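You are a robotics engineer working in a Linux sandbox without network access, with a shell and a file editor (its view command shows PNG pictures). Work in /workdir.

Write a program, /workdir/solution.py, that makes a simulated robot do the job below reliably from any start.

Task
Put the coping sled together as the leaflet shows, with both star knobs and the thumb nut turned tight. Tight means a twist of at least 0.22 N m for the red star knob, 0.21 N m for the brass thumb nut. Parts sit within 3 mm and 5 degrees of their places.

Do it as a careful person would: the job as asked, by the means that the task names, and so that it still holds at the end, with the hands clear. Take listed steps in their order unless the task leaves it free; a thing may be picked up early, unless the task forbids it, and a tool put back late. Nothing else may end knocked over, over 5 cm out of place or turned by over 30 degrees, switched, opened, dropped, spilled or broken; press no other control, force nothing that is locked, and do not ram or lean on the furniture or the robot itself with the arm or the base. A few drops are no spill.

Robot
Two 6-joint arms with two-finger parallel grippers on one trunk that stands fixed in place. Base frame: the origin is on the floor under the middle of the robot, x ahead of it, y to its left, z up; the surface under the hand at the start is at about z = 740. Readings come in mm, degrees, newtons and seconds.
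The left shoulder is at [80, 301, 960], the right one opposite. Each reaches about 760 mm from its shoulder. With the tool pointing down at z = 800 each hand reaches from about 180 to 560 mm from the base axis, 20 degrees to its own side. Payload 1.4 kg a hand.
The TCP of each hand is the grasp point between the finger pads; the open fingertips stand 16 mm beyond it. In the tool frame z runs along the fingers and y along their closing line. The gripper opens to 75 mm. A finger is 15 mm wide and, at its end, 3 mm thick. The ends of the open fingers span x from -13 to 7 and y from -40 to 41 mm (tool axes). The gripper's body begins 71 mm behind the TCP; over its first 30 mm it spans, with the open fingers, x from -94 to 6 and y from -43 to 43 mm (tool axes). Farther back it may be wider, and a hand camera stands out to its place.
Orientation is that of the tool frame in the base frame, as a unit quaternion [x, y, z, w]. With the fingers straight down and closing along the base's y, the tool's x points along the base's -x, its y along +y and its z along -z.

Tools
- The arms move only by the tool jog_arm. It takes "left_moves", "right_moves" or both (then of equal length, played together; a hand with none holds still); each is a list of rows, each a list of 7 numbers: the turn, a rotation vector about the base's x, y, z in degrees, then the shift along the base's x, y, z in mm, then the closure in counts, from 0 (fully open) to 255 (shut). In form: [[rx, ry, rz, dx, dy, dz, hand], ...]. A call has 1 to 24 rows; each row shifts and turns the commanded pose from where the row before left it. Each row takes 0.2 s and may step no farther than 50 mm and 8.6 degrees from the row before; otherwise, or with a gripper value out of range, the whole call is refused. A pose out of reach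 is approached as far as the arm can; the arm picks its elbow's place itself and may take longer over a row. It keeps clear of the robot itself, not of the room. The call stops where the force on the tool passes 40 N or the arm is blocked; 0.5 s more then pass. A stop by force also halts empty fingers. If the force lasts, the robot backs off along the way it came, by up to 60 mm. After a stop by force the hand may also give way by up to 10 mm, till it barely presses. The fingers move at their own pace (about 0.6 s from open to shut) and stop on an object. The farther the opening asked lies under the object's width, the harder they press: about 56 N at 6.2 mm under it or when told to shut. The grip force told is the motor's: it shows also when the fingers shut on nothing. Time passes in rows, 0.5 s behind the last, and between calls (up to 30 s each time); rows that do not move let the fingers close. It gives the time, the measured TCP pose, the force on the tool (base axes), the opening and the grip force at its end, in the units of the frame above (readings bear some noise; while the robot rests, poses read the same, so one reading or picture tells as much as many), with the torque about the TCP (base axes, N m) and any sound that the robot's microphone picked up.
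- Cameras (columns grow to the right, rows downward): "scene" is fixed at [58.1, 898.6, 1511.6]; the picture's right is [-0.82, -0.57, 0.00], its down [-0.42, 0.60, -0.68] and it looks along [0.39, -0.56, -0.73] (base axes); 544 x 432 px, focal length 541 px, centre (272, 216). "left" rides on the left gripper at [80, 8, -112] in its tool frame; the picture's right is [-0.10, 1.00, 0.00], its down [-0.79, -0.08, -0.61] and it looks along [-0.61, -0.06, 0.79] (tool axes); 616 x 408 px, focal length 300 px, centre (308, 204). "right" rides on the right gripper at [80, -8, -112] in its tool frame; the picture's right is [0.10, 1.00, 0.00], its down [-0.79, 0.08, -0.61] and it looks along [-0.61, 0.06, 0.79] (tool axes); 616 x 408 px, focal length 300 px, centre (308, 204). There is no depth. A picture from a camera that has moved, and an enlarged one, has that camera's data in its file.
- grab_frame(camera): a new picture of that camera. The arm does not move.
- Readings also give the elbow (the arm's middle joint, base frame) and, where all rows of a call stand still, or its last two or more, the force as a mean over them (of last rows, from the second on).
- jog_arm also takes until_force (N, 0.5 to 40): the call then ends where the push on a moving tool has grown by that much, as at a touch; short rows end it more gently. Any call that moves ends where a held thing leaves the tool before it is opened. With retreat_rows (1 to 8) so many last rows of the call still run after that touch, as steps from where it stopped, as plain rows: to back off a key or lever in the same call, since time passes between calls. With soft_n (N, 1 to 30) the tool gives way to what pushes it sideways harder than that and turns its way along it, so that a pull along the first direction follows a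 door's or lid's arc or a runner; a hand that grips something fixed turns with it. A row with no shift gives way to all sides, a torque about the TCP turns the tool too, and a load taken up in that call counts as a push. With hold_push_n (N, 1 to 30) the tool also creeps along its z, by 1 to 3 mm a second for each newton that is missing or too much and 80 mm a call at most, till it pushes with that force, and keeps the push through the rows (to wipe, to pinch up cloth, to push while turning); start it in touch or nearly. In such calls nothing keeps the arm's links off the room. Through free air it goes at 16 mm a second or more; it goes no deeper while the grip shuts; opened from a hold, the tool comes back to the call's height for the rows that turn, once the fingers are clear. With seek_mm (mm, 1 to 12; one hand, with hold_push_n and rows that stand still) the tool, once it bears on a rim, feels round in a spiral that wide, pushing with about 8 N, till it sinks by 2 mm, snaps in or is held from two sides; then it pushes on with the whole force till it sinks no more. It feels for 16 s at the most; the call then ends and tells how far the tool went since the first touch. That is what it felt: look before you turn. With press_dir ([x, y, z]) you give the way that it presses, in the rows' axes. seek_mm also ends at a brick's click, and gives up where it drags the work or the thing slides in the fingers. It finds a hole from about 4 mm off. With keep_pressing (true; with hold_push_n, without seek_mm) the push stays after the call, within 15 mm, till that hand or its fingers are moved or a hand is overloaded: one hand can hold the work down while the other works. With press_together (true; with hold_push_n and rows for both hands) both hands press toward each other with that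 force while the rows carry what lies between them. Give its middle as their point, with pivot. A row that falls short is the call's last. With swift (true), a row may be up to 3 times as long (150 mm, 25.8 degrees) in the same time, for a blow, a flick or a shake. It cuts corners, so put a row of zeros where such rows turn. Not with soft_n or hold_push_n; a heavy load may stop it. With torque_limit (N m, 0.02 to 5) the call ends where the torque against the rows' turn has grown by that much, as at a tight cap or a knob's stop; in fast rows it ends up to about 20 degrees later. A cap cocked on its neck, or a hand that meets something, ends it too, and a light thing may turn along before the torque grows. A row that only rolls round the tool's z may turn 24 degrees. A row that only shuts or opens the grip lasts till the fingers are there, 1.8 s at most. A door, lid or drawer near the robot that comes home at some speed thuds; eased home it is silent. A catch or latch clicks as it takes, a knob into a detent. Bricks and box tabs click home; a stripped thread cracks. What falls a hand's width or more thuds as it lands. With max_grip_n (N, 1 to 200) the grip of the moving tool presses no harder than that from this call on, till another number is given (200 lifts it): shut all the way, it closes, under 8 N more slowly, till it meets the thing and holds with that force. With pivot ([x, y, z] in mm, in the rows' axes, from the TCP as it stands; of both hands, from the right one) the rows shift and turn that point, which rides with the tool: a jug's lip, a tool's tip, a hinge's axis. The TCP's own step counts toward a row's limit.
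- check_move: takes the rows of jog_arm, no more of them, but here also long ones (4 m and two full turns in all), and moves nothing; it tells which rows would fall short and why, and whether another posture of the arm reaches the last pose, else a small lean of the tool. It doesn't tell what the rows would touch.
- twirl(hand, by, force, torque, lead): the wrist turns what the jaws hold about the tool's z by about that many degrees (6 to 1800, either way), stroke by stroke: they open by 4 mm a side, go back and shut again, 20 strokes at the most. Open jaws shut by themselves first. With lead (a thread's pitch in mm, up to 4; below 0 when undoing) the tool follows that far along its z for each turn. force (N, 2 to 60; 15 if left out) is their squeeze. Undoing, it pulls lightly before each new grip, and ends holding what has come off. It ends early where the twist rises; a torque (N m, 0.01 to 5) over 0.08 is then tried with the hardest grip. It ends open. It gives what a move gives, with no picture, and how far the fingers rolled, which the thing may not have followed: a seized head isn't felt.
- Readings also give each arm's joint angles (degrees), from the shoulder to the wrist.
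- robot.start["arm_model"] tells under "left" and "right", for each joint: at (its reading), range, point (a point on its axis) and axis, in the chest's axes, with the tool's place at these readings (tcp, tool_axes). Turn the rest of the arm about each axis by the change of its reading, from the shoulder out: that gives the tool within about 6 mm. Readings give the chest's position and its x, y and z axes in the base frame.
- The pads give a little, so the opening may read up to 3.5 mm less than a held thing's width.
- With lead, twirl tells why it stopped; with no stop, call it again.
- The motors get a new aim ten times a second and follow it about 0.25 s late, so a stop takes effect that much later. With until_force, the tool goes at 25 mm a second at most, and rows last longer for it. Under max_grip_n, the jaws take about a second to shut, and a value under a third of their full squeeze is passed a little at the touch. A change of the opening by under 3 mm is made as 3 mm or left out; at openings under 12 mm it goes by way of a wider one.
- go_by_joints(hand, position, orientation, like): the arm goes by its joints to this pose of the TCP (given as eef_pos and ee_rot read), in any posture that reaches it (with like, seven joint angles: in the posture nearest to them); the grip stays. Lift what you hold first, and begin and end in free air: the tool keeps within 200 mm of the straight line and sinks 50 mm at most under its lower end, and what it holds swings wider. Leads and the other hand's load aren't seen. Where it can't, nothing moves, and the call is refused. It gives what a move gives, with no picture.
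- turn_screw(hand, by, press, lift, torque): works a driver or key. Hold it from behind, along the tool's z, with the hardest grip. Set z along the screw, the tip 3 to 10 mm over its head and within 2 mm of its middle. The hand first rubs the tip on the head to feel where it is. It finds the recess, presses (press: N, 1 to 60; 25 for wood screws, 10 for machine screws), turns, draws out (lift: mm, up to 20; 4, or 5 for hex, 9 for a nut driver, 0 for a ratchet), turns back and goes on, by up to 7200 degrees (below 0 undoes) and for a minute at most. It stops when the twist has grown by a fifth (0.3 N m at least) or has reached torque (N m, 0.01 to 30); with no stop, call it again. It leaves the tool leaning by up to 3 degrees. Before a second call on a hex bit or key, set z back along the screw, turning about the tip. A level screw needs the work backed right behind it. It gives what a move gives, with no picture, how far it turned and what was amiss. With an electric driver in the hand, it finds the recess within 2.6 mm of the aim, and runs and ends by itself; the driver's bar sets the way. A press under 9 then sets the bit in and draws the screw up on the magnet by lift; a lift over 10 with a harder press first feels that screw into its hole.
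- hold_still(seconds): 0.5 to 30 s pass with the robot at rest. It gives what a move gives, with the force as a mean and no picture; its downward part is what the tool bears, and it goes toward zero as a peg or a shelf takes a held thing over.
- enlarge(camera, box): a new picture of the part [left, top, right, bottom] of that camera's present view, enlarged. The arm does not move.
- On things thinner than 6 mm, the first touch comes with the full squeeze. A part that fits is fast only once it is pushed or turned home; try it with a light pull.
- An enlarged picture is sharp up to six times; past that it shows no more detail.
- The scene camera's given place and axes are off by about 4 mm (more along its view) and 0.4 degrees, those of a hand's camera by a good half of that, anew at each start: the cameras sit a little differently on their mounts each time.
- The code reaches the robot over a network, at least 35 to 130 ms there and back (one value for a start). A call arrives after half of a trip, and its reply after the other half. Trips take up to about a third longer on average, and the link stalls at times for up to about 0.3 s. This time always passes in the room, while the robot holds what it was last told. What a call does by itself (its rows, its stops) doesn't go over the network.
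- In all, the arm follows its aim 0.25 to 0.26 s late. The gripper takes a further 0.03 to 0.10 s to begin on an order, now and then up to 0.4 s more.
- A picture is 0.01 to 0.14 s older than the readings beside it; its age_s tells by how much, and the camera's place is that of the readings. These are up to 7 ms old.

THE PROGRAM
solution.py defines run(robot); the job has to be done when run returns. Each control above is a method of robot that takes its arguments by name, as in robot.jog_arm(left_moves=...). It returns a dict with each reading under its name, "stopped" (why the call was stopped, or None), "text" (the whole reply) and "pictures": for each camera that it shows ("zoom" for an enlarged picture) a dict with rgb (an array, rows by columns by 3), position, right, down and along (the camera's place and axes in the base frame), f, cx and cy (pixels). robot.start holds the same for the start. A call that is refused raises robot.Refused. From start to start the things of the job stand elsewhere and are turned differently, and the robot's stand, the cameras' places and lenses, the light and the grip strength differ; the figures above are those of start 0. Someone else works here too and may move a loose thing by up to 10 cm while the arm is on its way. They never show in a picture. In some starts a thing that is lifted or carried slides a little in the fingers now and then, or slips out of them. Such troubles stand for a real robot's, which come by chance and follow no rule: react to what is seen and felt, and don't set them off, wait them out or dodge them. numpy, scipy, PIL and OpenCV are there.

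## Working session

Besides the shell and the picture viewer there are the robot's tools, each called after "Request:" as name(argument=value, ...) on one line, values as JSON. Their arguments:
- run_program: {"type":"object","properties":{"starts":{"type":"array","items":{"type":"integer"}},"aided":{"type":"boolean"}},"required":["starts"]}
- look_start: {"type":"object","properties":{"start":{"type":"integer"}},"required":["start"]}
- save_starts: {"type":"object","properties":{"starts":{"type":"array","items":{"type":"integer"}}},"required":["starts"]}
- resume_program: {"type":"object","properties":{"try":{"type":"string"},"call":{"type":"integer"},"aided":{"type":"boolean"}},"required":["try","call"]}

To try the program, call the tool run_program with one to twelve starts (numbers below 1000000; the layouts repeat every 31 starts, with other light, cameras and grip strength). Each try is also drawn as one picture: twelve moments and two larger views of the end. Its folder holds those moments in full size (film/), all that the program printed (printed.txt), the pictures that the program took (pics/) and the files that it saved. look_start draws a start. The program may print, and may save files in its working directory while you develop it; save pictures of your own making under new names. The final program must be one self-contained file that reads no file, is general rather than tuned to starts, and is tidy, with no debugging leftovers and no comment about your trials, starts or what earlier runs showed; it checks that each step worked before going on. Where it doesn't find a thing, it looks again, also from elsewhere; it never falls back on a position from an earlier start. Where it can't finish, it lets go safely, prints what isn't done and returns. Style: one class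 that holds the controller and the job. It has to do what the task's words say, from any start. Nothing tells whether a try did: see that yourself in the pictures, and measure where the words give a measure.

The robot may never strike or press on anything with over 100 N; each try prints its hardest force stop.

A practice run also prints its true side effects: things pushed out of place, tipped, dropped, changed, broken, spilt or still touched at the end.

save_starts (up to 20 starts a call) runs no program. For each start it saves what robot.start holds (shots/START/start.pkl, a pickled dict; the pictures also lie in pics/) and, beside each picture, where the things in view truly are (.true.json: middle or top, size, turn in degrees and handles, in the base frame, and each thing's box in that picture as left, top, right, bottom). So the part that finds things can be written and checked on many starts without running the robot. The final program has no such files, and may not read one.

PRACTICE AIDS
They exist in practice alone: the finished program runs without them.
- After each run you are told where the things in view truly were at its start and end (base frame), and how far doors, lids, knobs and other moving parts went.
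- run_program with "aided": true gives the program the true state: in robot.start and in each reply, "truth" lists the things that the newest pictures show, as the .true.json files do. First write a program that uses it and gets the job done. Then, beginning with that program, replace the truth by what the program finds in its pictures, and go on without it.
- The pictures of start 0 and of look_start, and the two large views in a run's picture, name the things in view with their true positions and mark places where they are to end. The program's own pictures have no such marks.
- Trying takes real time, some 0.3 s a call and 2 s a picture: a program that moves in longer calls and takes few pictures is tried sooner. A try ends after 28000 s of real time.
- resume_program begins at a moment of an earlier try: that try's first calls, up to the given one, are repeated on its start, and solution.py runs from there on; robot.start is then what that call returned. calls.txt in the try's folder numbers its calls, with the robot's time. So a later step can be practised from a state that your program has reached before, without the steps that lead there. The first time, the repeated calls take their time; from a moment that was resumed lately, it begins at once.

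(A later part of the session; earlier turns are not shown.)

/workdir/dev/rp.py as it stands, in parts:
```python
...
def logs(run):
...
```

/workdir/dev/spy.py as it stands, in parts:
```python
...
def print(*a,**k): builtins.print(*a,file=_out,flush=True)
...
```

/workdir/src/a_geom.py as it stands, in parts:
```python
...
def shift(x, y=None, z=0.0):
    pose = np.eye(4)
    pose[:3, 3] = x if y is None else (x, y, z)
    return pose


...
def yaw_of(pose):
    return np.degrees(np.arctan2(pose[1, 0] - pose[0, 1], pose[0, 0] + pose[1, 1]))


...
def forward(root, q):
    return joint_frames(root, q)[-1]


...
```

```bash
cd /workdir; cat src/a_geom.py; cat dev/spy.py dev/trace.py dev/ck.py; ls runs/041_start9 | head -20
```

```text
"""Assembles the coping sled with two soft arms, guided by the cameras on the hands.

Lengths are in mm and angles in degrees; a pose is a 4 x 4 matrix.
"""
from contextlib import suppress
from itertools import product

import cv2
import numpy as np
from scipy import ndimage
from scipy.linalg import block_diag
from scipy.spatial import ConvexHull, cKDTree
from scipy.spatial.transform import Rotation

norm = np.linalg.norm
inv = np.linalg.inv
TABLE = 740.0


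class Record:
    """A bundle of named values."""

    def __init__(self, **values):
        self.__dict__.update(values)


# ---------------------------------------------------------------- poses

def shift(x, y=None, z=0.0):
    pose = np.eye(4)
    pose[:3, 3] = x if y is None else (x, y, z)
    return pose


def turn(axis, angle):
    c, s = np.cos(np.radians(angle)), np.sin(np.radians(angle))
    i, j = {"x": (1, 2), "y": (2, 0), "z": (0, 1)}[axis]
    pose = np.eye(4)
    pose[i, i], pose[i, j], pose[j, i], pose[j, j] = c, -s, s, c
    return pose


def from_vector(v):
    """Pose of [rotation vector, shift]."""
    pose = shift(v[3:])
    pose[:3, :3] = cv2.Rodrigues(np.radians(np.asarray(v[:3], float)))[0]
    return pose


def to_vector(pose):
    return np.r_[Rotation.from_matrix(pose[:3, :3]).as_rotvec(degrees=True), pose[:3, 3]]


def apply(pose, points):
    return np.asarray(points, float) @ pose[:3, :3].T + pose[:3, 3]


def gap(a, b):
    """The turn and the shift, in base axes, that take pose a to pose b."""
    return np.r_[to_vector(b @ inv(a))[:3], b[:3, 3] - a[:3, 3]]


def on_table(x, y, yaw=0.0, z=0.0):
    return shift(x, y, TABLE + z) @ turn("z", yaw)


def yaw_of(pose):
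    return np.degrees(np.arctan2(pose[1, 0] - pose[0, 1], pose[0, 0] + pose[1, 1]))


def lean_of(pose):
    return np.degrees(np.arccos(np.clip(pose[2, 2], -1, 1)))


def levelled(pose):
    return shift(pose[:3, 3]) @ turn("z", yaw_of(pose))


def apart(a, b):
    """The distance between two poses along the table."""
    return norm(a[:2, 3] - b[:2, 3])


def wrap(angle, period=360.0):
    return (angle + period / 2) % period - period / 2


def unit(v):
    return v / np.maximum(norm(v, axis=-1, keepdims=True), 1e-9)


def between(a, b, share):
    """The pose that share of the way from a to b."""
    step = to_vector(inv(a) @ b)
    return a @ from_vector(step * share)


# ---------------------------------------------------------------- arm kinematics

SIDE = {"left": 1, "right": -1}
DOWN = turn("y", 180)
WRIST_TO_TCP = np.array([44.0, 0.0, 166.3])
UPPER_ARM, FOREARM = 264.0, np.hypot(245.0, 60.0)
ELBOW_BEND = np.degrees(np.arctan2(60.0, 245.0))
JOINT_LOW = np.array([-110.0, -20, 22, -85, -80, -115])
JOINT_HIGH = np.array([110.0, 112, 160, 85, 80, 115])
LEAD_ROOM = 2.5
FRICTION = np.array([0.42, 1.75, 0.95, 1.05, 1.05, 0.85])
STIFFNESS = np.array([1.1, 0.7, 0.6, 0.14, 0.14, 0.14])  # N m for each degree that a joint trails
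# An arm's errors: six joint offsets, six joints' play, two sags, and the lean and shift of its root.
ERROR_MEAN = np.array([0, 0.8, 0, 0, 0, 0, 0.19, 0.08, 0.04, 0.11, 0.18, 0.11, 0.2, 1.3, 0, -1, 0, 0, 0])
ERROR_SPREAD = np.array([0.4, 0.5, 1.2, 2.5, 2.5, 3, *[0.04] * 6, 0.3, 0.4, 0.2, 0.3, 20, 20, 20])


def joint_frames(root, q):
    """Frames of the six joints (swing, shoulder, elbow, pitch, roll, spin) and of the tool."""
    frames = [root @ turn("z", q[0])]
    for offset, axis, angle in (((20, 0, 0), "y", q[1]), ((0, 0, UPPER_ARM), "y", q[2] - 90),
                                ((245, 0, 60), "y", q[3] - 90), ((0, 0, -74), "x", q[4]),
                                ((0, 0, 0), "z", q[5])):
        frames.append(frames[-1] @ shift(*offset) @ turn(axis, angle))
    return frames + [frames[-1] @ DOWN @ shift(WRIST_TO_TCP)]


def forward(root, q):
    return joint_frames(root, q)[-1]


def inverse(root, pose):
    """Joint angles for a tool pose, elbow up; None beyond the arm's length."""
    pose = inv(root) @ pose
    wrist = apply(pose, -WRIST_TO_TCP)
    swing = np.degrees(np.arctan2(wrist[1], wrist[0]))
    m = turn("z", -swing) @ pose @ DOWN
    pitch = np.arctan2(m[0, 2], m[2, 2])
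    roll, spin = np.degrees([np.arcsin(np.clip(-m[1, 2], -1, 1)), np.arctan2(m[1, 0], m[1, 1])])
    out, up = np.hypot(*wrist[:2]) - 20 + 74 * np.sin(pitch), wrist[2] + 74 * np.cos(pitch)
    cosine = (out ** 2 + up ** 2 - UPPER_ARM ** 2 - FOREARM ** 2) / (2 * UPPER_ARM * FOREARM)
    if abs(cosine) > 1:
        return None
    bend = np.arccos(cosine)
    lift = np.degrees(np.arctan2(out, up) - np.arctan2(FOREARM * np.sin(bend), UPPER_ARM + FOREARM * cosine))
    elbow = np.degrees(bend) + ELBOW_BEND
    return np.array([swing, lift, elbow, np.degrees(pitch) + 180 - lift - elbow, roll, spin])


def jacobian(root, q):
    """The tool's turn (degrees) and shift (mm) in base axes for one degree of each joint."""
    frames = joint_frames(root, q)
    axes = np.array([frame[:3, axis] for frame, axis in zip(frames, (2, 1, 1, 1, 0, 2))])
    levers = frames[-1][:3, 3] - np.array([frame[:3, 3] for frame in frames[:6]])
    return np.vstack([axes.T, np.radians(np.cross(axes, levers)).T])


def tool_pose(point, yaw, tilt=0.0):
    """Fingers down at a point; tilt swings the fingertips forward, away from the camera."""
    return shift(point) @ turn("z", yaw) @ turn("y", -tilt) @ DOWN


def tool_reading(reply, hand):
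    pose = shift(reply[hand + "_eef_pos"])
    pose[:3, :3] = Rotation.from_quat(reply[hand + "_ee_rot"]).as_matrix()
    return pose


def refine(root, q, pose, doubt=0.04):
    """Joint angles that agree best with both the rounded joint readings and the pose reading."""
    rates = jacobian(root, q) / 0.05
    return q + np.linalg.solve(rates.T @ rates + np.eye(6) / doubt ** 2, rates.T @ gap(forward(root, q), pose) / 0.05)


def weight_on_joints(q):
    """How the arm's weight on the shoulder and on the wrist's pitch differs from the usual."""
    return np.sin(np.radians(q[1])) - 0.7, np.sin(np.radians(q[1] + q[2] + q[3])) - 0.26


def friction_scale(q):
    """The shoulder's friction grows with its load."""
    return np.array([1, 0.66 + 0.58 * np.sin(np.radians(q[1])), 1, 1, 1, 1])


def timed(root, path, pace):
    """Joint angles for each row along a path, with a gentle start and end."""
    path = np.vstack([np.linspace(a, b, int(np.abs(b - a).max() / 8) + 1, endpoint=False)
                      for a, b in zip(path, path[1:])] + [path[-1]])
    poses = [forward(root, q) for q in path]
    steps = np.array([gap(a, b) for a, b in zip(poses, poses[1:])])
    rows = np.r_[0, np.cumsum(np.maximum(norm(steps[:, :3], axis=1) / 7.5, norm(steps[:, 3:], axis=1) / 42) + 1e-6)]
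    count = int(rows[-1] / pace + min(2.5, 1 + 3 * rows[-1] / pace))
    speed = np.minimum(1, np.minimum(np.arange(count) + 1, count - np.arange(count) - 0.4) / 2.0)
    times = np.cumsum(speed) / speed.sum() * rows[-1]
    return np.array([np.interp(times, rows, joint) for joint in path.T]).T
import pickle,re,time as _time
TIMES={'t0':_time.time()}
np.set_printoptions(precision=2,suppress=True,linewidth=200)
class Spy:
    def __init__(s,r): s.r=r;s.start=r.start;s.Refused=r.Refused;s.last=None;s.n=0;s.T={};s.clock=0;s.note(r.start)
    def note(s,r):
        for t in r.get('truth') or []: s.T[(t['name'],tuple(t['centre']))]=t
    def __getattr__(s,n):
        f=getattr(s.r,n)
        def g(**k):
            t0=_time.time();s.last=f(**k);TIMES[n]=TIMES.get(n,0)+_time.time()-t0;s.n+=1;s.note(s.last);s.clock=s.last.get('clock',s.clock)
            if n not in('grab_frame','enlarge'):
                t=' / '.join(l for l in s.last['text'].split('\n') if l.strip() and not re.match(r'(left_|right_|chest|clock|truth|left joints|right joints)',l))
                if t: print('   #%d %s: %s'%(s.n,n,t[:300]))
            return s.last
        return g
import builtins,sys
_out=open('log.txt','w')
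def print(*a,**k): builtins.print(*a,file=_out,flush=True)
def say(*a): builtins.print(*a);print(*a)
import time,os
def _wrap(name,fmt):
    f=getattr(SledBuilder,name)
    def g(S,*a,**k):
        t=time.process_time();r=f(S,*a,**k)
        try: m=fmt(S,r,*a,**k)
        except Exception as e: m='fmt error %r'%e
        if m is not None: print('[%d %.0fs] %s %s'%(S.robot.n,S.robot.clock,name,m))
        return r
    setattr(SledBuilder,name,g)
LASTFIT=[None]
_fit=fit
def fit(shape,colour,views,prior,spread,blockers=(),reach=6.0,start=None,riders=()):
    r=_fit(shape,colour,views,prior,spread,blockers,reach,start,riders);r.d=to_vector(inv(prior)@r.pose);LASTFIT[0]=r
    if DRAW and shape is BASE: paint(views[-1],shape,r.pose,blockers,'base',riders)
    return r
_fp=fit_part
def fit_part(kind,view,prior,spread,blockers,reach):
    global DRAW
    d=DRAW;DRAW=0;r=_fp(kind,view,prior,spread,blockers,reach);DRAW=d;r.d=to_vector(inv(prior)@r.pose);LASTFIT[0]=r
    if spread[2,2]!=64: paint(view,kind.shape,r.pose,blockers,kind.name.split()[-1])
    return r
DRAW=1
_look=SledBuilder.look
def look(S,*a,**k):
    v=_look(S,*a,**k);v.n=S.robot.n;return v
SledBuilder.look=look
def _f():
    r=LASTFIT[0];return 'sh %.2f/%.2f n %d d %s'%(r.share,r.ends,r.count,r.d.round(1))
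LOG=[]
def look(S,arm,*a,**k):
    v=_look(S,arm,*a,**k);v.n=S.robot.n
    LOG.append(dict(n=v.n,h=arm.name,q=v.q.copy(),way=v.way.copy(),width=v.opening,state=S.state.copy(),cov=S.covariance.astype(np.float32),mount=arm.mount,wood=arm.wood,base=S.base,table=S.table,
        fix={k:f[0] for k,f in S.fixtures.items()},parts=[dict(pose=p.pose,mounted=p.mounted,seat=p.seat,in_camera=p.in_camera,held=p is arm.held,rest=getattr(p,'rest',None)) for p in S.parts],
        pic=dict(f=v.f,centre=v.centre,pose=v.pose)))
    with open('views.pkl','ab') as f: pickle.dump(LOG.pop(),f)
    return v
SledBuilder.look=look

def paint(v,shape,pose,blockers,tag,riders=()):
    im=v.raw.astype(np.uint8).copy()
    for sh,po,me in [(shape,pose,0)]+[(p.kind.shape,pose@p.seat,p) for p in riders if p.kind.span]:
        P,N,G=contour(sh,po,list(blockers)+[b for p in riders if p is not me for b in moved(p.kind.shape.solids,pose@p.seat)])
        for u,g in zip(project(v,apply(po,P)),G):
            if abs(u).max()<1e4: cv2.circle(im,(int((u[0]-.5)*16),int((u[1]-.5)*16)),16,[(0,255,0),(0,255,255),(255,255,0),(255,0,255),(0,0,255)][g],-1,cv2.LINE_AA,4)
    cv2.imwrite('f%04d_%s.jpg'%(v.n,tag),im[...,::-1])
_wrap('measure_loose',lambda S,r,*a:_f())
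_wrap('measure_held',lambda S,r,arm,*a,**k:'%s w %.1f %s'%(r,arm.width,_f()))
_wrap('misfit',lambda S,r,arm,goal:'z%.0f %s | %s'%(goal[2,3],None if r[1] is None else r[1].round(1),_f()))
_wrap('lower',lambda S,r,arm,s:'%s %.1f'%(r,S.height_over(arm,s)))
_wrap('enter',lambda S,r,*a:r)
_wrap('wiggle',lambda S,r,*a:'')
_wrap('aim',lambda S,r,*a:r)
_wrap('check_seat',lambda S,r,*a:'%s %s'%(r,_f()))
_wrap('inspect',lambda S,r,*a:'%s %s'%(None if r is None else r.round(1),_f()))
_wrap('plan_strokes',lambda S,r,*a:r and (r.arm.name,r.tilt,r.start,r.end,round(r.cost,1)))
_tw=[]
def _t(S,r,way):
    a=way.arm;_tw.append('%.2f/%.2f'%(r,-.14*(a.command-a.q-a.friction[:,0]+a.friction[:,1])[5]))
_wrap('twist',_t)
def _st(S,r,way,h,y,p):
    m='%s h %.1f from %.0f to %.0f w %.1f: %s'%(r,h,y,S.hand_yaw(way),way.arm.width,' '.join(_tw));_tw.clear();return m
_wrap('stroke',_st)
_wrap('screw_down',lambda S,r,*a:r)
_wrap('take',lambda S,r,*a:r)
_wrap('thread_on',lambda S,r,*a:r)
_mount=SledBuilder.mount
def mount(S,kind,seat):
    save_ck(S,kind.name.split()[-1]);r=_mount(S,kind,seat);print('[%d %.0fs] mount %s %s'%(S.robot.n,S.robot.clock,kind.name,r));return r
SledBuilder.mount=mount
def _w(w): return '%s %s t%d%s c%.1f%s'%(w.part.kind.name.split()[-1],w.hand[0],w.tilt,'k%d'%w.skew if w.skew else '',w.cost,'' if w.seated else ' relay')
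_carry=SledBuilder.carry
def carry(S,way,*a):
    print('[%d %.0fs] choose %s'%(S.robot.n,S.robot.clock,_w(way)))
    print('True [',way.part.pose[:3,3].round(),round(yaw_of(way.part.pose)),'h',way.heading,'to',way.target[:3,3].round(),round(yaw_of(way.target)))
    return _carry(S,way,*a)
SledBuilder.carry=carry
_wrap('choose',lambda S,r,k,s:None if r else 'NONE '+k.name)
_wrap('search',lambda S,r,p:'%s %s'%(p.kind.name,r and p.pose[:3,3].round()))
_wrap('search_base',lambda S,r:'%s %s'%(r,S.state[:3].round(1)))
_wrap('review',lambda S,r,*a:str(r))
_wrap('put_by',lambda S,r,*a:'')
_wrap('set_down',lambda S,r,*a:None if r else 'False')
_wrap('slide_base',lambda S,r,g:'%s %s wanted %s %.0f'%(r,S.state[:3].round(1),g[:2,3].round(),yaw_of(g)))
def _ps(S,r):
    save_ck(S,'slide');return '%s %d parts'%(gap(S.base_pose(),r.goal)[2:5].round(),len(r.parts))
_wrap('plan_slide',_ps)
_wrap('look_round',lambda S,r,*a:'%s %s %s'%(r,S.state[:3].round(),' '.join(p.kind.name for p in S.parts if p.pose is None)))
_wrap('route',lambda S,r,*a:None if r else 'None')
import pickle,io,zlib,base64
def _shared():
    d={k.name:k for k in KINDS};d.update(board=BOARD_SKIN,leaflet=LEAFLET_SKIN,trunk=TRUNK_SKIN);return d
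def dump_ck(S):
    ids={id(v):k for k,v in _shared().items()}
    class P(pickle.Pickler):
        def persistent_id(s,o):
            if id(o) in ids: return ids[id(o)]
            if o is Record: return 'Record'
            if isinstance(o,np.ndarray) and o.ndim==3 and o.shape[0]>100: return 'none'
    f=io.BytesIO();P(f).dump({k:v for k,v in S.__dict__.items() if k!='robot' and not callable(v)});return zlib.compress(f.getvalue())
def load_ck(robot,b):
    sh=dict(_shared(),Record=Record,none=None)
    class U(pickle.Unpickler):
        def persistent_load(s,k): return sh[k]
    S=SledBuilder.__new__(SledBuilder);S.__dict__.update(U(io.BytesIO(zlib.decompress(b))).load());S.robot=robot;return S
def save_ck(S,tag=''):
    with open('ck.pkl','ab') as f: pickle.dump((S.robot.n,tag,dump_ck(S)),f)
def resumed(robot):
    robot=Spy(robot);robot.n=CKN;return load_ck(robot,base64.b64decode(CK))
calls.txt
ck.pkl
f0006_base.jpg
f0011_base.jpg
f0013_base.jpg
f0015_base.jpg
f0017_base.jpg
f0019_base.jpg
f0028_base.jpg
f0030_base.jpg
f0032_base.jpg
f0034_base.jpg
f0039_block.jpg
f0041_block.jpg
f0044_block.jpg
f0046_block.jpg
f0051_block.jpg
f0056_block.jpg
f0060_guard.jpg
f0069_guard.jpg
```

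```bash
cd /workdir; cat > /tmp/x.py <<'E'
from rp import *
L=logs('041_start9')
for n in (59,60,69,72):
    e=L[n];print(n,e['h'],e['q'].round(1),[ (d['pose'][:3,3].round(),round(yaw_of(d['pose']))) for d in e['parts'][:1] if d['pose'] is not None]); print(forward(shift(60,300,960),e['q']).round(2))
E
cp /tmp/x.py dev/x.py; dev/py dev/x.py; cat src/d_models.py
```

```text
59 left [-21.4  29.1 104.6  52.1  16.   95.3] [(array([417., 221., 737.]), 73)]
[[ -0.29  -0.96   0.01 383.55]
 [ -0.91   0.28   0.29 176.83]
 [ -0.28   0.07  -0.96 819.9 ]
 [  0.     0.     0.     1.  ]]
60 left [-21.5  29.1 104.6  52.1  16.   95.5] [(array([417., 221., 737.]), 73)]
[[ -0.29  -0.96   0.01 383.57]
 [ -0.92   0.28   0.29 176.87]
 [ -0.28   0.07  -0.96 819.7 ]
 [  0.     0.     0.     1.  ]]
69 left [-10.6  38.4  98.4  49.4 -13.7 -95.6] [(array([419., 212., 742.]), -107)]
[[  0.25   0.96  -0.15 427.53]
 [  0.94  -0.27  -0.21 234.73]
 [ -0.24  -0.08  -0.97 784.18]
 [  0.     0.     0.     1.  ]]
72 left [-10.6  39.8  99.2  47.4 -14.  -96.1] [(array([419., 212., 742.]), -107)]
[[  0.25   0.96  -0.15 426.25]
 [  0.93  -0.28  -0.22 233.95]
 [ -0.25  -0.09  -0.96 772.47]
 [  0.     0.     0.     1.  ]]


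# ---------------------------------------------------------------- the hand and the things of the job

# Limits of log(red / green), log(green / blue) and log(brightest), all relative to the table's wood.
COLOURS = {
    "wood": ((-0.05, 0.06), (-0.07, 0.09), (-0.9, 0.6)),
    "woody": ((-0.05, 0.16), (-0.08, 0.3), (-1.2, 1)),
    "green": ((-2, -0.22), (-0.3, 0.3), (-2.2, 0.1)),
    "dark": ((-0.35, 0.12), (-0.75, 0.02), (-4, -0.62)),
    "shade": ((-2, 0.1), (-0.7, 0.4), (-4, -0.85)),
    "white": ((-0.2, -0.04), (-0.35, -0.1), (-0.6, 1)),
    "cherry": ((0.27, 0.55), (0.02, 0.36), (-1.4, 0.4)),
    "orange": ((0.35, 1.5), (0.33, 3), (-1.4, 0.7)),
    "warm": ((0.16, 1.5), (-0.25, 3), (-2, 0.7)),
    "red": ((0.5, 3), (-0.45, 0.2), (-2, 0.3)),
    "blue": ((-3, -0.28), (-3, -0.42), (-2.2, 0.5)),
    "slate": ((-0.6, -0.08), (-0.6, -0.08), (-2.5, -0.2)),
    "walnut": ((0.1, 0.38), (-0.17, 0.22), (-2.2, -0.55)),
    "brass": ((-0.02, 0.38), (0.28, 3), (-1.8, 0.8)),
    "steel": ((-0.25, -0.04), (-0.42, -0.12), (-1.4, 0.6)),
}


def finger(side):
    """A finger's two blades, with its inner face at y = 0."""
    tip = [(x, y, 15) for x in (6, -6.3) for y in (0, 2.7)]
    waist = [(x, y, -11) for x in (6, -26) for y in (0, 7.25)]
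    root = [(x, y, z) for x, z in ((6, -51), (6, -67), (-57, -49), (-57, -67)) for y in (2.5, 23.8)]
    return np.array(tip + waist) * (1, side, 1), np.array(waist + root) * (1, side, 1)


OPEN_FINGERS = join(*[hull(blade + (0, side * 37.5, 0), 1.5) for side in (1, -1) for blade in finger(side)])
FINGERS = {side: [solid(blade) for blade in finger(side)]
           + block((-94, -57), sorted((0, side * 22)), (-67, -47)).solids for side in (1, -1)}
HOUSING = block((-94, 8), (-48, 48), (-101, -57)).solids
WRIST = block((-82, -6), (-38, 38), (-205, -100)).solids + block((-10, 90), (-14, 14), (-134, -116)).solids + [
    solid([(x, y, z) for x, z in ((91, -103.5), (107.5, -124.8), (85.4, -141.8), (69, -120.5)) for y in (-23, 23)])]


def hand_solids(opening):
    return HOUSING + [body for side in (1, -1) for body in moved(FINGERS[side], shift(0, side * opening / 2))]


def stud(x, y, top):
    tip = lathe([(4, top - 16), (4, top - 1.9), (3.05, top)], (x, y), METAL, 16, 2.2)
    return join(piece(tip.edges[np.abs(tip.edges[:, 2] - top + 2) < 1], tip.rings), holes([(x, y)], 3.05, top, 16),
                piece(solids=lathe([(4, 12), (4, top - 2), (3, top)], (x, y)).solids))


def pin(x, y):
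    tip = lathe([(3, 12), (3, PIN_TOP - 1.2), (1.85, PIN_TOP)], (x, y), METAL, 12, 99)
    return join(piece(tip.edges[tip.edges[:, 2] == PIN_TOP], solids=tip.solids), holes([(x, y)], 3, PIN_TOP - 1.2, 12))


STUDS = {"A": (-95, -12, 74.8), "B": (0, -12, 74.8), "C": (78, -20, 95.2)}
PINS, PIN_TOP = [(-95, -50), (-95, 26), (0, -50), (0, 26), (-60, 60), (60, 60)], 24.0
LETTERING = np.array([[(x, y, 12) for x in np.arange(40, 112, 1.5)] for y in (-66, -64, -62, -60)])
BASE = join(block((-125, 125), (-75, 75), (0, 12), step=4), *[stud(*s) for s in STUDS.values()], *[pin(*p) for p in PINS])
BASE_SKIN = skin(BASE.solids)
PEG_HEIGHT = 17.0
BOARD_SKIN = skin(join(block((-55, 55), (-22, 22), (0, 10)),
                       *[lathe([(8, 10), (8, PEG_HEIGHT - 1)], (x, 0)) for x in (-30, 30)]).solids)
TRUNK_SKIN = skin(block((100, 166), (-440, 440), (60, 118)).solids, 12)
LEAFLET_SKIN = skin([solid([(x, y, z) for x in (-210, 210) for y, z in ((0, 0), (130, 266), (193, 0))])], 12)


def kind(name, colour, shape, period, width, tips, pinch, place=0.0, lead=0.0, rim=None):
    """A sort of part, which looks the same after a turn by period (0: by any turn).

    It is that wide between the fingers. They close along its y on y = place, lead mm short of its middle,
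    with their tips and the middle of their touch at those heights. Rim is its colour seen at a slant.
    """
    span = np.abs(shape.edges[shape.edges[:, 12] == HOLE, 0]).max(initial=0) * (period > 100)
    extent = np.ptp(np.vstack([body.points for body in shape.solids]), axis=0)
    return Record(name=name, colour=colour, rim=rim or colour, shape=shape, period=period, width=width, tips=tips,
                  pinch=pinch, place=place, lead=lead, skin=skin(shape.solids), height=extent[2],
                  span=span, radius=norm(extent) / 2, area=np.sort(extent)[1:].prod())


GUARD = kind("chip guard", "orange", join(
    block((-85, 85), (-10.65, 9), (0, 5.7)), block((-85, 85), (8.6, 14.15), (0, 41.8), group=WALL),
    holes([(-60, 0), (60, 0)], 3.55, 5.7)), 360, 6, 20, 31, place=11.4, lead=20, rim="warm")
FENCE = kind("fence block", "cherry", join(
    block((-54, 54), (-13, 13), (0, 18), 0.35), holes([(0, 0)], 4.6, 18), holes([(-38, 0), (38, 0)], 3.5, 18)),
    180, 26, 3, 11, rim="warm")
SPACER = kind("spacer", "dark", join(
    lathe([(9.5, 0), (10, 0.5), (10, 13.5), (9.5, 14)]), holes([(0, 0)], 4.55, 14)), 0, 20, 2.5, 8, rim="shade")
BAR = kind("clamp bar", "blue", join(
    block((-66, 66), (-15, 15), (0, 10), 0.25), holes([(-47.5, 0), (47.5, 0)], 4.7, 10)), 180, 30, 2, 6,
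    rim="blue slate")
WASHER = kind("washer", "steel", join(
    lathe([(13.5, 0), (14, 0.5), (14, 4.5), (13.5, 5)], group=METAL), holes([(0, 0)], 4.5, 5),
    piece(circle((0, 0), 13.8, 4.8, (0, 1), (1, 0), FACE))), 0, 28, -2, 2.5)
KNOB = kind("star knob", "red", join(
    star([(16.8, 10.1), (18.4, 12), (18.4, 21), (16.8, 23.1)], 2.5), lathe([(10.2, 0), (10.2, 10.1)])), 72, 37.5, 10, 17)
GRIP = kind("walnut grip", "walnut", join(
    lathe([(17.8, 0), (17.8, 5.1), (13.5, 12.4), (16.4, 30), (16.45, 57.8), (12.6, 70)], splits=(2,)),
    holes([(0, 0)], 4.55, 70)), 0, 33, 33, 45)
NUT = kind("thumb nut", "brass", join(
    lathe([(14, 6.3), (14.5, 6.8), (14.5, 14.3), (13.6, 15.7)]), lathe([(8.7, 0), (8.7, 6.3)]), holes([(0, 0)], 4.35, 15.7)),
    0, 28.6, 4.5, 10.5)
STUD = kind("stud", "steel", lathe([(4, 12), (4, STUDS["B"][2])]), 0, 8, 30, 42)
KINDS = (GUARD, FENCE, SPACER, BAR, WASHER, KNOB, GRIP, NUT)

# The leaflet's order: each part's kind and its seat on the base.
STEPS = [(GUARD, shift(0, 60, 12)),
         *[(FENCE, shift(x, -12, 12) @ turn("z", 90)) for x in (-95, 0)],
         *[(SPACER, shift(x, -12, 30)) for x in (-95, 0)],
         (BAR, shift(-47.5, -12, 44)),
         *[(WASHER, shift(x, -12, 54)) for x in (-95, 0)],
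         *[(KNOB, shift(x, -12, 59)) for x in (-95, 0)],
         (GRIP, shift(78, -20, 12)),
         (NUT, shift(78, -20, 82))]
SLED_SKIN = np.vstack([BASE_SKIN] + [apply(seat, kind.skin) for kind, seat in STEPS])

THREADED, PITCH = (KNOB, NUT), 1.25
TIGHT = 0.38  # N m, a good margin over what is asked
HOVER, ROOM = 50.0, 24.0
TILTS = {15: 0.0, 5: 1.5, 25: 0.7, 35: 2.5, 45: 5.0}  # each with the cost of using it
STRETCHES = {50: 7.0, 55: 9.0, 60: 11.0, 65: 13.0, 70: 15.0}
RELAY_COST = 4.0
FAILED_NEAR = np.array([15, 15, 15, 25, 25, 25])  # tool poses this near to one that has failed cost more
# Where the hands look from: swing and reach from the shoulder, height, yaw and tilt; mirrored for the right arm.
STATIONS = ((30, 300, 250, 30, 0), (25, 420, 200, 10, 5), (-10, 300, 250, -10, 0), (-15, 430, 190, -40, 10),
            (-45, 380, 220, -20, 0), (-40, 420, 200, -75, 0), (5, 200, 250, 30, -10))
MORE_STATIONS = ((50, 380, 220, 50, 5), (5, 500, 190, 5, 20), (-30, 500, 190, -30, 20), (10, 330, 170, 70, 0),
                 (-25, 280, 200, -90, -10))


def tips_at(kind, tilt):
    """How high the fingertips take a part: higher than usual where the camera would touch the table."""
    t = np.radians(tilt)
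    return max(kind.tips, 101.5 * np.sin(t) - 140.3 * np.cos(t) + 7)


def grasp_on(kind, heading, tilt):
    """The tool's pose in a part's frame."""
    t = np.radians(tilt)
    height = tips_at(kind, tilt) + 15.5 * np.cos(t) + 6 * np.sin(t)
    back = kind.lead + (10 if tilt in STRETCHES else (height - kind.pinch) * np.tan(t))
    return shift(0, kind.place, height) @ turn("z", heading) @ tool_pose((-back, 0, 0), 0, tilt)


def swung(kind, heading, skew):
    """How a part swings round when the fingers shut on it askew."""
    pivot = shift(0, kind.place) @ turn("z", heading) @ shift(-kind.lead, 0)
    return pivot @ turn("z", skew) @ inv(pivot)


def opening_for(kind, skew=0):
    return min(kind.width + 16 + 0.8 * abs(skew), 71)


def hover_over(kind, tool):
    """Where the tool waits before a grasp, so that its camera has the whole part in view."""
    slant = max(180 - lean_of(tool) - 28, 0)
    back = unit(tool[:3, 0] * (1, 1, 0)) * max(0.4 * kind.radius * (kind.period > 100), slant)
    return shift(back + (0, 0, HOVER - 0.4 * slant)) @ tool


def nearest_twin(kind, pose, other, seated=False):
    """Of the turns of a part about its axis that look the same, or sit the same, the one nearest to another pose."""
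    angle = yaw_of(inv(pose) @ other)
    return pose @ turn("z", angle - (wrap(angle, kind.period) if kind.period > 100 * seated else 0))


def entries(seat):
    """The heights over its seat at which a part meets the tips of its studs and of its pins."""
    tips = [top for x, y, top in STUDS.values() if abs(y - seat[1, 3]) < 1 and abs(x - seat[0, 3]) < 50][:1]
    return [top - seat[2, 3] for top in tips + [PIN_TOP] * int(seat[2, 3] < PIN_TOP and seat[0, 3] < 50)]


def footprint(x, y):
    """Points that cover a rectangle with those half sizes."""
    return np.array([(a, b, 0) for a in np.linspace(-x, x, int(x / 5)) for b in np.linspace(-y, y, int(y / 5))])


def strain(span):
    """The cost of fine work that far from the shoulder."""
    return np.maximum(span - 490, 0) / 12


def cheapest(ways):
    return min(ways, key=lambda way: way.cost, default=Record(cost=np.inf))


def least(options):
    return min((cost for cost, _, _ in options.values()), default=40)


def link(starts, ends, part, target):
    """The cheapest carry that takes a part with one set of options and leaves it at a target with another."""
    return cheapest(Record(part=part, cost=cost + ends[key][0], hand=key[0], tilt=key[1], heading=heading, skew=skew,
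                           seated=False, target=target @ turn("z", ends[key][1] - heading))
                    for key, (cost, heading, skew) in starts.items() if key in ends)


def closure_for(opening):
    return int(np.clip(255 * (1 - opening / 75), 0, 255))
```

```bash
cd /workdir; python3 dev/sm.py 041 2>&1 | cut -c1-330 | awk '/start9/{exit} {print}'; cat dev/sm.py
```

```text
== 041_start10 <36 look_round True [489. -39. 264.] > <36 plan_slide [-0.  0.  0.] 0 parts>
36 45s block l t15 c28.4 relay |
57 93s guard l t15 c20.7 relay |
77 121s guard r t35 c13.5 | L81:0.21/0.16 [-2.7, 6.1, -0.1] <83 search chip guard [494. 209. 741.]> take83:F
83 135s guard l t15 c23.6 relay | take86:F
86 148s block l t15 c26.7 relay |
106 175s guard l t15k15 c23.6 relay |
126 201s guard r t35 c12.6 | a12 ~ OUT184[-10.8, -3.8, -3.6] H187:1.00/1.00 [3.5, 0.5, 2.0] a4 ~ in low 2.7 {#207 jog_arm: right hand out of reach, approached as far as the arm can: row 1 (row 1: the} seat T 0.1 0.1 1.6
211 266s block l t15 c2.8 | a4 in low -0.4 seat T -0.1 -0.0 0.2
251 303s block l t25 c7.8 | a3 in low -0.7 seat T -0.1 -0.3 0.5
287 336s spacer l t15 c3.9 | H295:1.00/1.00 [2.2, 0.8, -0.1] a6 in low 0.3 seat T 0.1 0.0 -0.0
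328 378s spacer r t15 c3.2 | a5 in low 0.8 seat T -0.2 0.1 0.2
367 418s bar l t15 c6.0 | a5 in low 0.4 seat T -0.3 0.5 1.2
407 453s washer r t15 c8.6 relay |
425 489s washer l t15 c2.7 | a3 in low 3.7 seat T 0.0 -0.3 1.3
455 526s washer r t15 c2.7 | a6 in low 3.1 seat T -0.6 -0.4 0.2
495 563s knob l t15 c2.5 | a4 in left 15 432 228 3.9 h0 8.0 screw True 13 strokes 1 stops h 0.1   0.33/0.30 0.37/0.34 0.42/0.39 seat T 0.2 0.0 0.2
682 899s knob r t15 c2.5 | a4 in right 15 498 288 3.8 h0 7.6 screw True 12 strokes 3 stops h 0.9   0.33/0.32 0.34/0.32 0.38/0.36 seat T -0.3 -0.3 0.8
861 1220s grip r t15 c3.0 | H870:0.96/0.93 [-0.6, 2.1, -0.1] H872:0.08/0.18F [1.2, -1.9, -1.6] take872:F H874:0.11/0.21F [1.7, -2.0, -0.8] L879:0.06/0.09 [0.5, -4.2, 0.5] <881 search walnut grip [ 391. -500.  741.]> <881 put_by >
881 1253s grip r t15 c2.5 | H893:0.97/1.00 [-0.0, 0.1, -3.9] a6 in low -0.5 I924:None sh 0.08/0.29 n 10 d [ 0.2  0.5 -8.5 -0.4 -0.2 -1.1] <928 review [-0.04  0.1  -2.29 -1.11  0.21  1.23]> seat T -1.1 0.2 1.2
928 1293s nut r t15 c3.1 | a6 in right 15 492 276 3.6 h0 7.9 screw True 11 strokes 0 stops h 0.1   0.18/0.15 0.38/0.34 0.44/0.39 seat T -0.0 -0.3 -0.5 {mounted 12 {'t0': 2786, 'go_by_joints': 12, 'jog_arm': 2274, 'grab_frame': 160, 'enlarge':}
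== 041_start13 <36 look_round True [513.  44. 272.] > <36 plan_slide [  0. -40.  20.] 1 parts>
36 44s guard l t15 c7.8 relay | <57 plan_slide [  0. -40.  20.] 0 parts> <69 search_base True [480.2  63.9 -87.7]> <69 slide_base True [480.2  63.9 -87.7] wanted [473.  64.] -88> <69 plan_slide [0. 0. 0.] 0 parts>
69 106s guard l t25 c7.6 | a6 in low 1.0 seat T -0.0 0.5 1.6
110 145s block l t15 c3.0 | a4 in low 0.2 seat T 0.5 0.1 0.6
148 180s block l t45k-30 c19.9 | H156:1.00/0.95 [2.9, 1.3, -0.8] a6 in low 0.0 seat T 0.1 -0.0 1.1
193 224s spacer l t35 c9.1 | a3 in low 0.6 seat T 0.6 0.6 0.5
224 260s spacer r t25 c8.8 | a3 in low -0.0 seat T 0.4 -0.2 1.0
256 296s bar l t15 c2.4 | H265:1.00/1.00 [0.5, 2.7, -0.2] a4 in ~ low -0.0 seat T 0.3 -0.8 1.2
297 340s washer r t15 c11.6 relay |
315 374s washer l t25 c4.6 | H324:1.00/0.94 [-3.4, 2.8, 0.9] a3 in low 1.6 seat T -0.7 0.6 0.2
345 411s washer r t25 c8.4 | a7 in low 2.6 seat T 0.2 -0.2 0.9
388 452s knob r t25 c12.3 relay |
405 478s knob l t25 c4.2 | a5 in left 15 444 234 3.8 h0 8.1 {#593 jog_arm: left hand out of reach, approached as far as the arm can: row 1 (row 1: the } screw True 13 strokes 2 stops h -1.0   0.31/0.30 0.31/0.31 0.40/0.40 seat T 0.3 0.7 0.8
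608 850s knob r t35 c10.2 | a4 in left 15 432 222 4.8 h0 8.1 screw True 13 strokes 1 stops h -0.6   0.28/0.25 0.35/0.31 0.40/0.36 seat T -0.0 -0.4 0.5
806 1220s grip r t15 c2.7 | a8 OUT846[-6.7, 0.8, 0.7] a5 in low 0.3 seat T 0.1 -0.8 0.8
876 1281s nut r t25 c3.8 | H883:0.96/0.95F [0.2, 0.4, -0.4] take885:F
885 1294s nut r t25 c3.7 | a6 in right 15 504 294 3.8 h0 8.7 I943:None sh 0.08/0.27 n 6 d [  0.1   0.4 -10.5   1.    0.3  -0.6] <948 review [-0.11  0.25  3.46  0.07 -0.33  6.77]> right 15 504 294 3.8 screw True 11 strokes 0 stops h 1.4   0.27/0.25 0.37/0.35 0.39/0.39 seat T -0.1 -0.2 0.8 {mounted 12 {'t0': 2854, 'go_by_joints': 
== 041_start2 <36 look_round True [587.  46. 281.] > <36 plan_slide [  0. -80. 140.] 1 parts>
36 44s guard l t15 c9.3 relay | H50:1.00/1.00 [0.2, -0.5, -2.3] L57:0.62/0.49 [-1.4, -0.5, 0.4] <57 plan_slide [  0. -80. 140.] 0 parts> <69 search_base True [508.6 182.4 -79.9]> <69 slide_base True [508.6 182.4 -79.9] wanted [507. 186.] -79> <69 plan_slide [-0.  0.  0.] 0 parts>
69 106s guard l t15 c5.7 | a4 in low 1.1 seat T -0.2 -0.7 1.8
104 140s block l t15 c2.6 | H112:0.99/1.00 [-0.1, -2.1, 0.1] a8 in low -0.7 seat T 0.2 0.0 0.1
155 182s block l t35k-15 c12.4 | a5 in low -1.1 seat T -0.1 0.4 1.0
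197 219s spacer l t15 c2.7 | a3 in low 0.4 seat T -0.5 -0.3 0.5
228 254s spacer r t15 c8.7 relay |
246 280s spacer l t15 c2.6 | a3 in low 0.2 seat T 0.2 -0.0 1.2
279 316s bar l t15 c2.2 | a5 in low -0.2 seat T 0.1 -0.6 0.3
318 349s washer l t35 c7.8 | a4 in low 0.1 seat T 0.2 0.2 0.6
351 384s washer r t15 c8.3 relay |
369 411s washer l t15 c2.3 | L375:0.00/0.03 [-0.4, 0.3, 0.2] H377:0.00/0.03F [-0.4, 0.3, 0.2] take379:F
379 429s washer l t15 c2.3 | take381:F
381 431s washer l t15 c2.3 | a4 in low 0.6 seat T 0.1 -0.2 1.2
414 458s knob l t25 c4.4 | a3 in left 15 462 252 3.8 h0 7.3 screw True 13 strokes 0 stops h -0.4   0.27/0.26 0.27/0.25 0.46/0.43 seat T 0.1 1.8 1.0
602 806s knob r t35 c14.4 relay | H611:1.00/1.00 [-3.3, -0.6, 1.1]
620 833s knob l t15 c2.3 | H629:0.99/0.96 [2.8, -2.2, -0.4] H633:0.99/1.00 [0.2, -0.3, -4.6] B635:0.11 <637 search_base True [ 459.8  172.4 -105.9]> a4 in left 15 450 234 3.6 h0 7.7 screw True 12 strokes 4 stops h -0.0   0.36/0.36 0.36/0.36 0.49/0.49 seat T -0.1 -0.1 0.2
817 1189s grip r t25 c7.1 | H826:0.98/1.00 [1.7, -5.0, -0.0] a10 in ~ ~ low -0.6 seat T 0.3 -0.1 0.5
880 1253s nut r t35 c10.4 | a3 in left 15 432 222 4.8 h0 7.9 screw True 11 strokes 1 stops h 0.2   0.19/0.17 0.46/0.45 0.46/0.45 seat T -0.1 -0.1 -0.1 {mounted 12 {'t0': 2807, 'go_by_joints': 11, 'jog_arm': 2368, 'grab_frame': 148, 'enlarge':}
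import sys,re,glob
V=len(sys.argv)>2
for d in sorted(glob.glob('/workdir/runs/%s*'%sys.argv[1])):
    print('==',d.split('/')[-1],end='');k=0;last='';L=open(d+'/log.txt').read().split('\n');ns=0;stops=0;tw=''
    OLD=0
    def vec(r): return [float(x) for x in re.search(r'\[(.*?)\]',r)[1].split()]
    for l in L:
        m=re.match(r'\[(\d+) (\d+)s\] (\w+) ?(.*)',l)
        if not m:
            if 'torque grew' in l: stops+=1
            elif l and not re.match(r'True \[|.* done ',l): print(' {%s}'%l.strip()[:90],end='')
            continue
        n,t,w,r=m.groups();sh=re.search(r'sh ([\d.]+)/([\d.]+)',r)
        if w=='plan':
            if OLD: print('\n%s %ss %s'%(n,t,re.sub(r"np\.\w+|array|[()',]",'',r)[:34]),end=' |')
            continue
        if w=='choose': print('\n%s %ss %s'%(n,t,r),end=' |')
        elif w=='misfit':
            k+=1;last=r.split('|')[0]
            if sh and float(sh[1])<.7: print(' B%s:%s'%(n,sh[1]),end='')
        elif w in('measure_loose','measure_held'):
            dd=vec(r[r.index(' d ['):])
            if float(sh[1])<.8 or float(sh[2])<.7 or 'False' in r or (w=='measure_held' and max(map(abs,dd[3:]))>2): print(' %s%s:%s/%s%s'%(w[8].upper(),n,sh[1],sh[2],'F'*('False' in r)),dd[3:],end='')
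        elif w=='aim': print(' a%d'%k,end='');k=0
        elif w=='enter': print(' in%s'%vec(last)[3:] if r=='True' and V else ' in' if r=='True' else ' OUT%s%s'%(n,vec(last)[3:] if '[' in last else ''),end='');k=0
        elif w=='wiggle': print(' ~',end='')
        elif w=='lower': print(' low',r.replace('True ',''),end='')
        elif w=='inspect':
            ins=r
            if r.startswith('None'): print(' I%s:%s'%(n,r),end='')
        elif w=='stroke':
            ns+=1;tw=r
            if ns==1: print(' h0',r.split()[2],end='')
        elif w=='screw_down': print(' screw',r,ns,'strokes',stops,'stops',tw[tw.find('h '):tw.find('from')],tw[-30:],end='');ns=stops=0
        elif w=='check_seat': print(' seat',r[0],*(vec(ins)[3:] if ins[0]=='[' else ''),end='');k=0
        elif w in('take','thread_on','mount'):
            if 'False' in r: print(' %s%s:F'%(w,n),end='')
        elif w=='plan_strokes': print(' '+re.sub(r"np\.\w+|[()',]|\.0",'',r),end='')
        else: print(' <%s %s %s>'%(n,w,r[:100]),end='')
    print()
```

```bash
cd /workdir; cat src/s_screw.py; grep -n -E "stroke|torque|search_base|screw_down" runs/041_start2/log.txt | cut -c1-200 | head -70
```

```text
    # ------------------------------------------------------------ screwing

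    def hold_on(self, way, height, yaw):
        """The tool's pose on a threaded part at a height over its seat, with the hand at a yaw of the room."""
        return shift(apply(self.base_pose() @ way.seat, (0, 0, height))) @ grasp_on(way.kind, yaw, way.tilt)

    def plan_strokes(self, part, seat):
        """The arm, the tilt and the range of yaw that turn a part in the fewest strokes, or None."""
        points, ways = self.obstacles([part]), []
        points = points[points[:, 2] > TABLE + seat[2, 3] + 1]
        for arm, tilt in product(self.arms.values(), TILTS):
            way = Record(arm=arm, tilt=tilt, kind=part.kind, seat=seat)
            free = [self.effort(arm, self.hold_on(way, -2, yaw), self.hold_on(way, 20, yaw), part.kind.width + 18,
                                points, 6) < np.inf for yaw in range(0, 360, 6)]
            for (run,) in ndimage.find_objects(ndimage.label(free * 2)[0]):
                sweep, middle = (run.stop - run.start - 1) * 6, (run.start + run.stop - 1) * 3
                if sweep >= 54:
                    ways.append(Record(**vars(way), cost=720 / (sweep - 18) + TILTS[tilt] + arm.parked,
                                       start=middle + sweep / 2, middle=middle, end=middle - sweep / 2))
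        return min(ways, key=lambda way: way.cost, default=None)

    def hand_yaw(self, way):
        return way.middle + wrap(yaw_of(self.tool(way.arm) @ inv(self.hold_on(way, 0, way.middle))))

    def orbit(self, way, height, yaw, **options):
        """Takes the hand round a stud to a yaw, and to its hold on a part at a height."""
        arm, start = way.arm, self.hand_yaw(way)
        level = self.tool(arm)[2, 3] - self.hold_on(way, 0, start)[2, 3]
        poses = [self.hold_on(way, level + (height - level) * min(4 * share, 1), start + (yaw - start) * share)
                 for share in np.linspace(0, 1, int(abs(yaw - start) / 8) + 2)[1:]]
        path = [inverse(self.root(arm), pose) for pose in poses]
        return all(q is not None for q in path) and self.drive(arm, path, hold=2, **options)

    def twist(self, way):
        """The likeliest torque about the stud, from how far the joints trail their commands beyond their friction."""
        arm = way.arm
        rates = self.levers(arm, apply(self.base_pose() @ way.seat, (0, 0, 10)))
        motion = np.linalg.solve(rates, (0, 0, -1, 0, 0, 0))
        sliding = np.sign(motion) * (np.abs(motion) > 0.08)
        torques = STIFFNESS * (arm.command - arm.q - self.trail(arm, arm.q, sliding))
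        doubts = STIFFNESS * np.where(sliding, (0.3, 0.9, 0.7, 0.4, 0.4, 0.15), arm.friction[:, 1])
        loads = rates.T * np.r_[0.2, 0.2, 1, np.degrees([2.5, 2.5, 4]) / 1000]
        return -loads[:, 2] @ np.linalg.solve(loads @ loads.T + np.diag(doubts ** 2), torques)

    def stroke(self, way, height, yaw, press):
        """Turns a gripped part on from a yaw, in ever smaller steps near its seat; tells whether it got tight."""
        twists, step = [0.0], 5
        while yaw > way.end:
            step = min(step, yaw - way.end)
            yaw, height = yaw - step, height - step * PITCH / 360
            if not self.orbit(way, height - press, yaw, free=False, **({"torque_limit": 0.35} if step > 20 else {})):
                yaw, step = min(self.hand_yaw(way), yaw + step - 1), 5
                continue
            twists.append(self.twist(way))
            if (twists[-1] > TIGHT and twists[-2] > 0.7 * TIGHT) or min(twists[-6:]) > 0.8 * TIGHT:
                return True
            step = 4 if max(twists[-2:]) > 0.5 * TIGHT else np.clip(20 * height, 16, 72)
        return False

    def screw_down(self, part, seat):
        """Turns a part that sits on its thread, stroke by stroke; tells whether it got tight."""
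        way, height, turned, opening, yaw = None, 7.0, 0.0, part.kind.width + 18, self.state[2]
        while turned < 14 * 360:
            if way is None:
                way = self.plan_strokes(part, seat)
                if way is None:
                    return False
                way.arm.closure = closure_for(opening)
                if not self.travel(way.arm, self.solve(way.arm, self.hold_on(way, height + 13, way.middle))):
                    return False
            miss = self.inspect(way.arm, part, seat, [height], 2 if turned else 4)
            if miss is None:
                self.rise(way.arm, 30)
                way, miss, turned = None, self.review(part, seat), turned + 360
                if miss is None:
                    return False
                height = miss[5]
                continue
            height, lobe = miss[5], yaw_of(self.base_pose() @ seat) + miss[2] + 90
            # The base turns along only under much more than the twist that is asked.
            tight, yaw = height < 2.5 and wrap(yaw - self.state[2]) > 4, self.state[2]
            if not tight:
                start = way.start - (way.start - lobe) % 36 * (part.kind is KNOB)
                self.orbit(way, height, start)
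                self.fingers(way.arm, 0)
                tight = self.stroke(way, height, start, 1.5 if height < 6 else 3)
                self.fingers(way.arm, opening)
                self.doubt_base(1.5, 2)
                turned += start - way.end
            if tight:
                self.rise(way.arm, 30)
                return True
        return False
13:[69 106s] search_base True [508.6 182.4 -79.9]
222:[441 488s] plan_strokes ('left', 15, 462.0, 252.0, 3.8)
224:[450 510s] stroke False h 7.3 from 450 to 253 w 36.1: 0.08/0.04 0.04/0.03 0.06/0.09 0.06/0.07
226:[460 533s] stroke False h 6.5 from 432 to 253 w 36.4: -0.02/-0.02 0.00/0.02 0.07/0.09 0.07/0.08
228:[470 555s] stroke False h 5.8 from 432 to 253 w 36.4: -0.08/-0.07 0.05/0.06 0.07/0.07 0.04/0.05
230:[480 577s] stroke False h 5.2 from 433 to 253 w 36.4: -0.04/-0.04 0.03/0.04 0.08/0.10 0.12/0.13
232:[490 598s] stroke False h 4.6 from 433 to 253 w 36.4: 0.03/0.02 0.05/0.05 0.02/0.03 0.05/0.06
234:[500 620s] stroke False h 4.0 from 432 to 252 w 36.4: -0.07/-0.07 0.03/0.03 -0.00/0.00 0.02/0.02
236:[510 641s] stroke False h 3.4 from 433 to 253 w 36.4: -0.05/-0.05 0.02/0.03 0.10/0.11 0.07/0.07
238:[521 664s] stroke False h 2.9 from 433 to 252 w 36.4: -0.10/-0.09 -0.01/-0.01 -0.02/0.00 0.02/0.03 0.00/0.01
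240:[533 689s] stroke False h 2.3 from 433 to 253 w 36.4: -0.07/-0.07 -0.02/-0.02 0.01/0.02 0.00/0.02 0.02/0.04 0.03/0.04
242:[548 718s] stroke False h 1.6 from 433 to 252 w 36.4: -0.05/-0.05 -0.02/-0.01 0.01/0.00 -0.02/-0.01 0.03/0.04 0.01/0.02 0.04/0.05 -0.00/0.01 -0.10/-0.00
244:[566 750s] stroke False h 1.1 from 433 to 252 w 36.4: -0.05/-0.05 -0.05/-0.05 -0.04/-0.05 0.01/-0.00 0.04/0.03 0.01/0.01 -0.03/-0.02 0.05/0.05 0.01/0.01 0.01/0.02 0.01/0.01 -0.01/-0.01
246:[584 781s] stroke False h 0.3 from 432 to 254 w 36.4: 0.00/-0.00 -0.05/-0.04 -0.01/-0.00 -0.02/-0.02 -0.01/-0.01 0.04/0.04 0.05/0.06 0.03/0.04 0.01/0.02 0.05/0.05 0.07/0.09 0.29/0.28
248:[598 804s] stroke True h -0.4 from 434 to 392 w 36.4: 0.18/0.17 0.30/0.28 0.31/0.29 0.37/0.35 0.31/0.29 0.27/0.26 0.27/0.25 0.46/0.43
249:[600 806s] screw_down True
271:[637 858s] search_base True [ 459.8  172.4 -105.9]
280:[654 873s] plan_strokes ('left', 15, 450.0, 234.0, 3.6)
282:[663 895s] stroke False h 7.7 from 421 to 234 w 36.4: 0.10/0.06 -0.01/-0.00 -0.01/0.03 0.04/0.06
284:   #671 jog_arm: stopped in row 4 (left hand): the torque grew by the amount asked; the commanded pose is now the measured one
285:[676 921s] stroke False h 6.4 from 415 to 235 w 36.4: 0.07/0.04 0.02/-0.00 0.03/0.04 0.07/0.08 0.04/0.06
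287:   #684 jog_arm: stopped in row 3 (left hand): the torque grew by the amount asked; the commanded pose is now the measured one
288:[689 948s] stroke False h 6.0 from 448 to 235 w 36.1: 0.07/0.03 0.03/0.01 0.02/0.01 0.03/0.05 0.07/0.08
290:   #697 jog_arm: stopped in row 4 (left hand): the torque grew by the amount asked; the commanded pose is now the measured one
291:[702 973s] stroke False h 5.4 from 415 to 234 w 36.4: 0.12/0.07 0.07/0.04 0.02/0.01 -0.01/0.01 -0.01/-0.01
293:   #710 jog_arm: stopped in row 4 (left hand): the torque grew by the amount asked; the commanded pose is now the measured one
294:[715 996s] stroke False h 4.7 from 415 to 234 w 36.1: 0.13/0.09 0.07/0.05 0.04/0.03 -0.05/-0.04 -0.00/0.00
296:[725 1020s] stroke False h 3.9 from 450 to 235 w 36.4: 0.05/0.03 0.05/0.04 0.08/0.08 0.13/0.11
298:[735 1041s] stroke False h 3.2 from 415 to 234 w 36.4: 0.02/0.01 0.07/0.07 0.09/0.08 0.04/0.04
300:[746 1064s] stroke False h 2.5 from 415 to 235 w 36.4: 0.05/0.05 0.02/0.02 0.06/0.06 0.10/0.10 0.11/0.09
302:[759 1091s] stroke False h 1.9 from 415 to 234 w 36.4: -0.03/-0.02 0.02/0.02 0.08/0.08 0.08/0.08 0.06/0.05 0.11/0.10 -0.01/-0.01
304:[777 1124s] stroke False h 1.0 from 414 to 234 w 36.4: -0.03/-0.03 0.12/0.11 0.04/0.03 0.08/0.06 0.05/0.04 0.04/0.04 0.06/0.06 0.08/0.07 0.03/0.02 0.06/0.06 -0.02/-0.02 0.04/0.06
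306:[795 1155s] stroke False h 0.5 from 414 to 234 w 36.4: -0.01/-0.02 0.04/0.02 0.09/0.06 0.07/0.05 0.04/0.02 0.05/0.04 0.05/0.03 0.07/0.05 0.04/0.02 0.04/0.02 0.04/0.03 0.04/0.02
308:[813 1186s] stroke True h -0.0 from 415 to 285 w 36.4: -0.03/-0.03 0.04/0.03 0.04/0.04 0.06/0.06 0.09/0.09 0.06/0.07 0.09/0.10 0.19/0.20 0.23/0.25 0.36/0.36 0.36/0.36 0.49/0.49
309:[815 1189s] screw_down True
356:[907 1282s] plan_strokes ('left', 15, 432.0, 222.0, 4.8)
358:   #915 jog_arm: stopped in row 4 (left hand): the torque grew by the amount asked; the commanded pose is now the measured one
359:[920 1316s] stroke False h 7.9 from 432 to 223 w 27.7: 0.06/0.03 0.09/0.07 -0.02/-0.02 0.02/0.04 0.14/0.14
361:[930 1338s] stroke False h 7.7 from 432 to 223 w 27.7: -0.00/-0.02 0.03/0.03 0.07/0.09 0.09/0.09
363:[940 1359s] stroke False h 6.9 from 432 to 222 w 27.7: -0.02/-0.03 0.02/0.02 0.03/0.05 0.04/0.05
365:[950 1381s] stroke False h 6.0 from 432 to 223 w 27.7: 0.09/0.07 0.06/0.06 0.07/0.08 0.07/0.07
367:[960 1403s] stroke False h 5.0 from 432 to 222 w 27.7: 0.04/0.02 0.04/0.04 0.05/0.07 0.00/0.01
369:[970 1425s] stroke False h 4.2 from 432 to 222 w 27.7: 0.04/0.01 0.07/0.07 0.06/0.07 -0.01/-0.00
371:[981 1448s] stroke False h 3.3 from 432 to 222 w 27.7: 0.05/0.02 0.05/0.04 0.09/0.10 0.07/0.06 0.04/0.03
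373:[994 1473s] stroke False h 2.4 from 432 to 222 w 27.7: 0.04/0.02 0.01/0.01 0.05/0.05 0.07/0.06 0.02/0.01 0.02/0.01 0.06/0.04
375:[1009 1502s] stroke False h 1.7 from 432 to 222 w 27.7: -0.05/-0.06 0.06/0.05 0.07/0.06 0.02/0.02 0.03/0.05 0.10/0.10 0.11/0.08 0.02/0.01 0.07/0.05
377:[1029 1538s] stroke False h 0.9 from 432 to 222 w 27.7: 0.00/-0.02 0.06/0.04 0.08/0.07 0.07/0.06 0.07/0.07 0.04/0.03 0.01/0.02 0.07/0.07 0.06/0.06 0.04/0.03 0.09/0.07 0.10/0.07 -0.00/-0.02 0.02/0.
379:[1042 1560s] stroke True h 0.2 from 432 to 346 w 27.7: 0.09/0.06 0.00/-0.02 0.07/0.04 0.03/0.02 0.19/0.17 0.46/0.45 0.46/0.45
380:[1044 1562s] screw_down True
```

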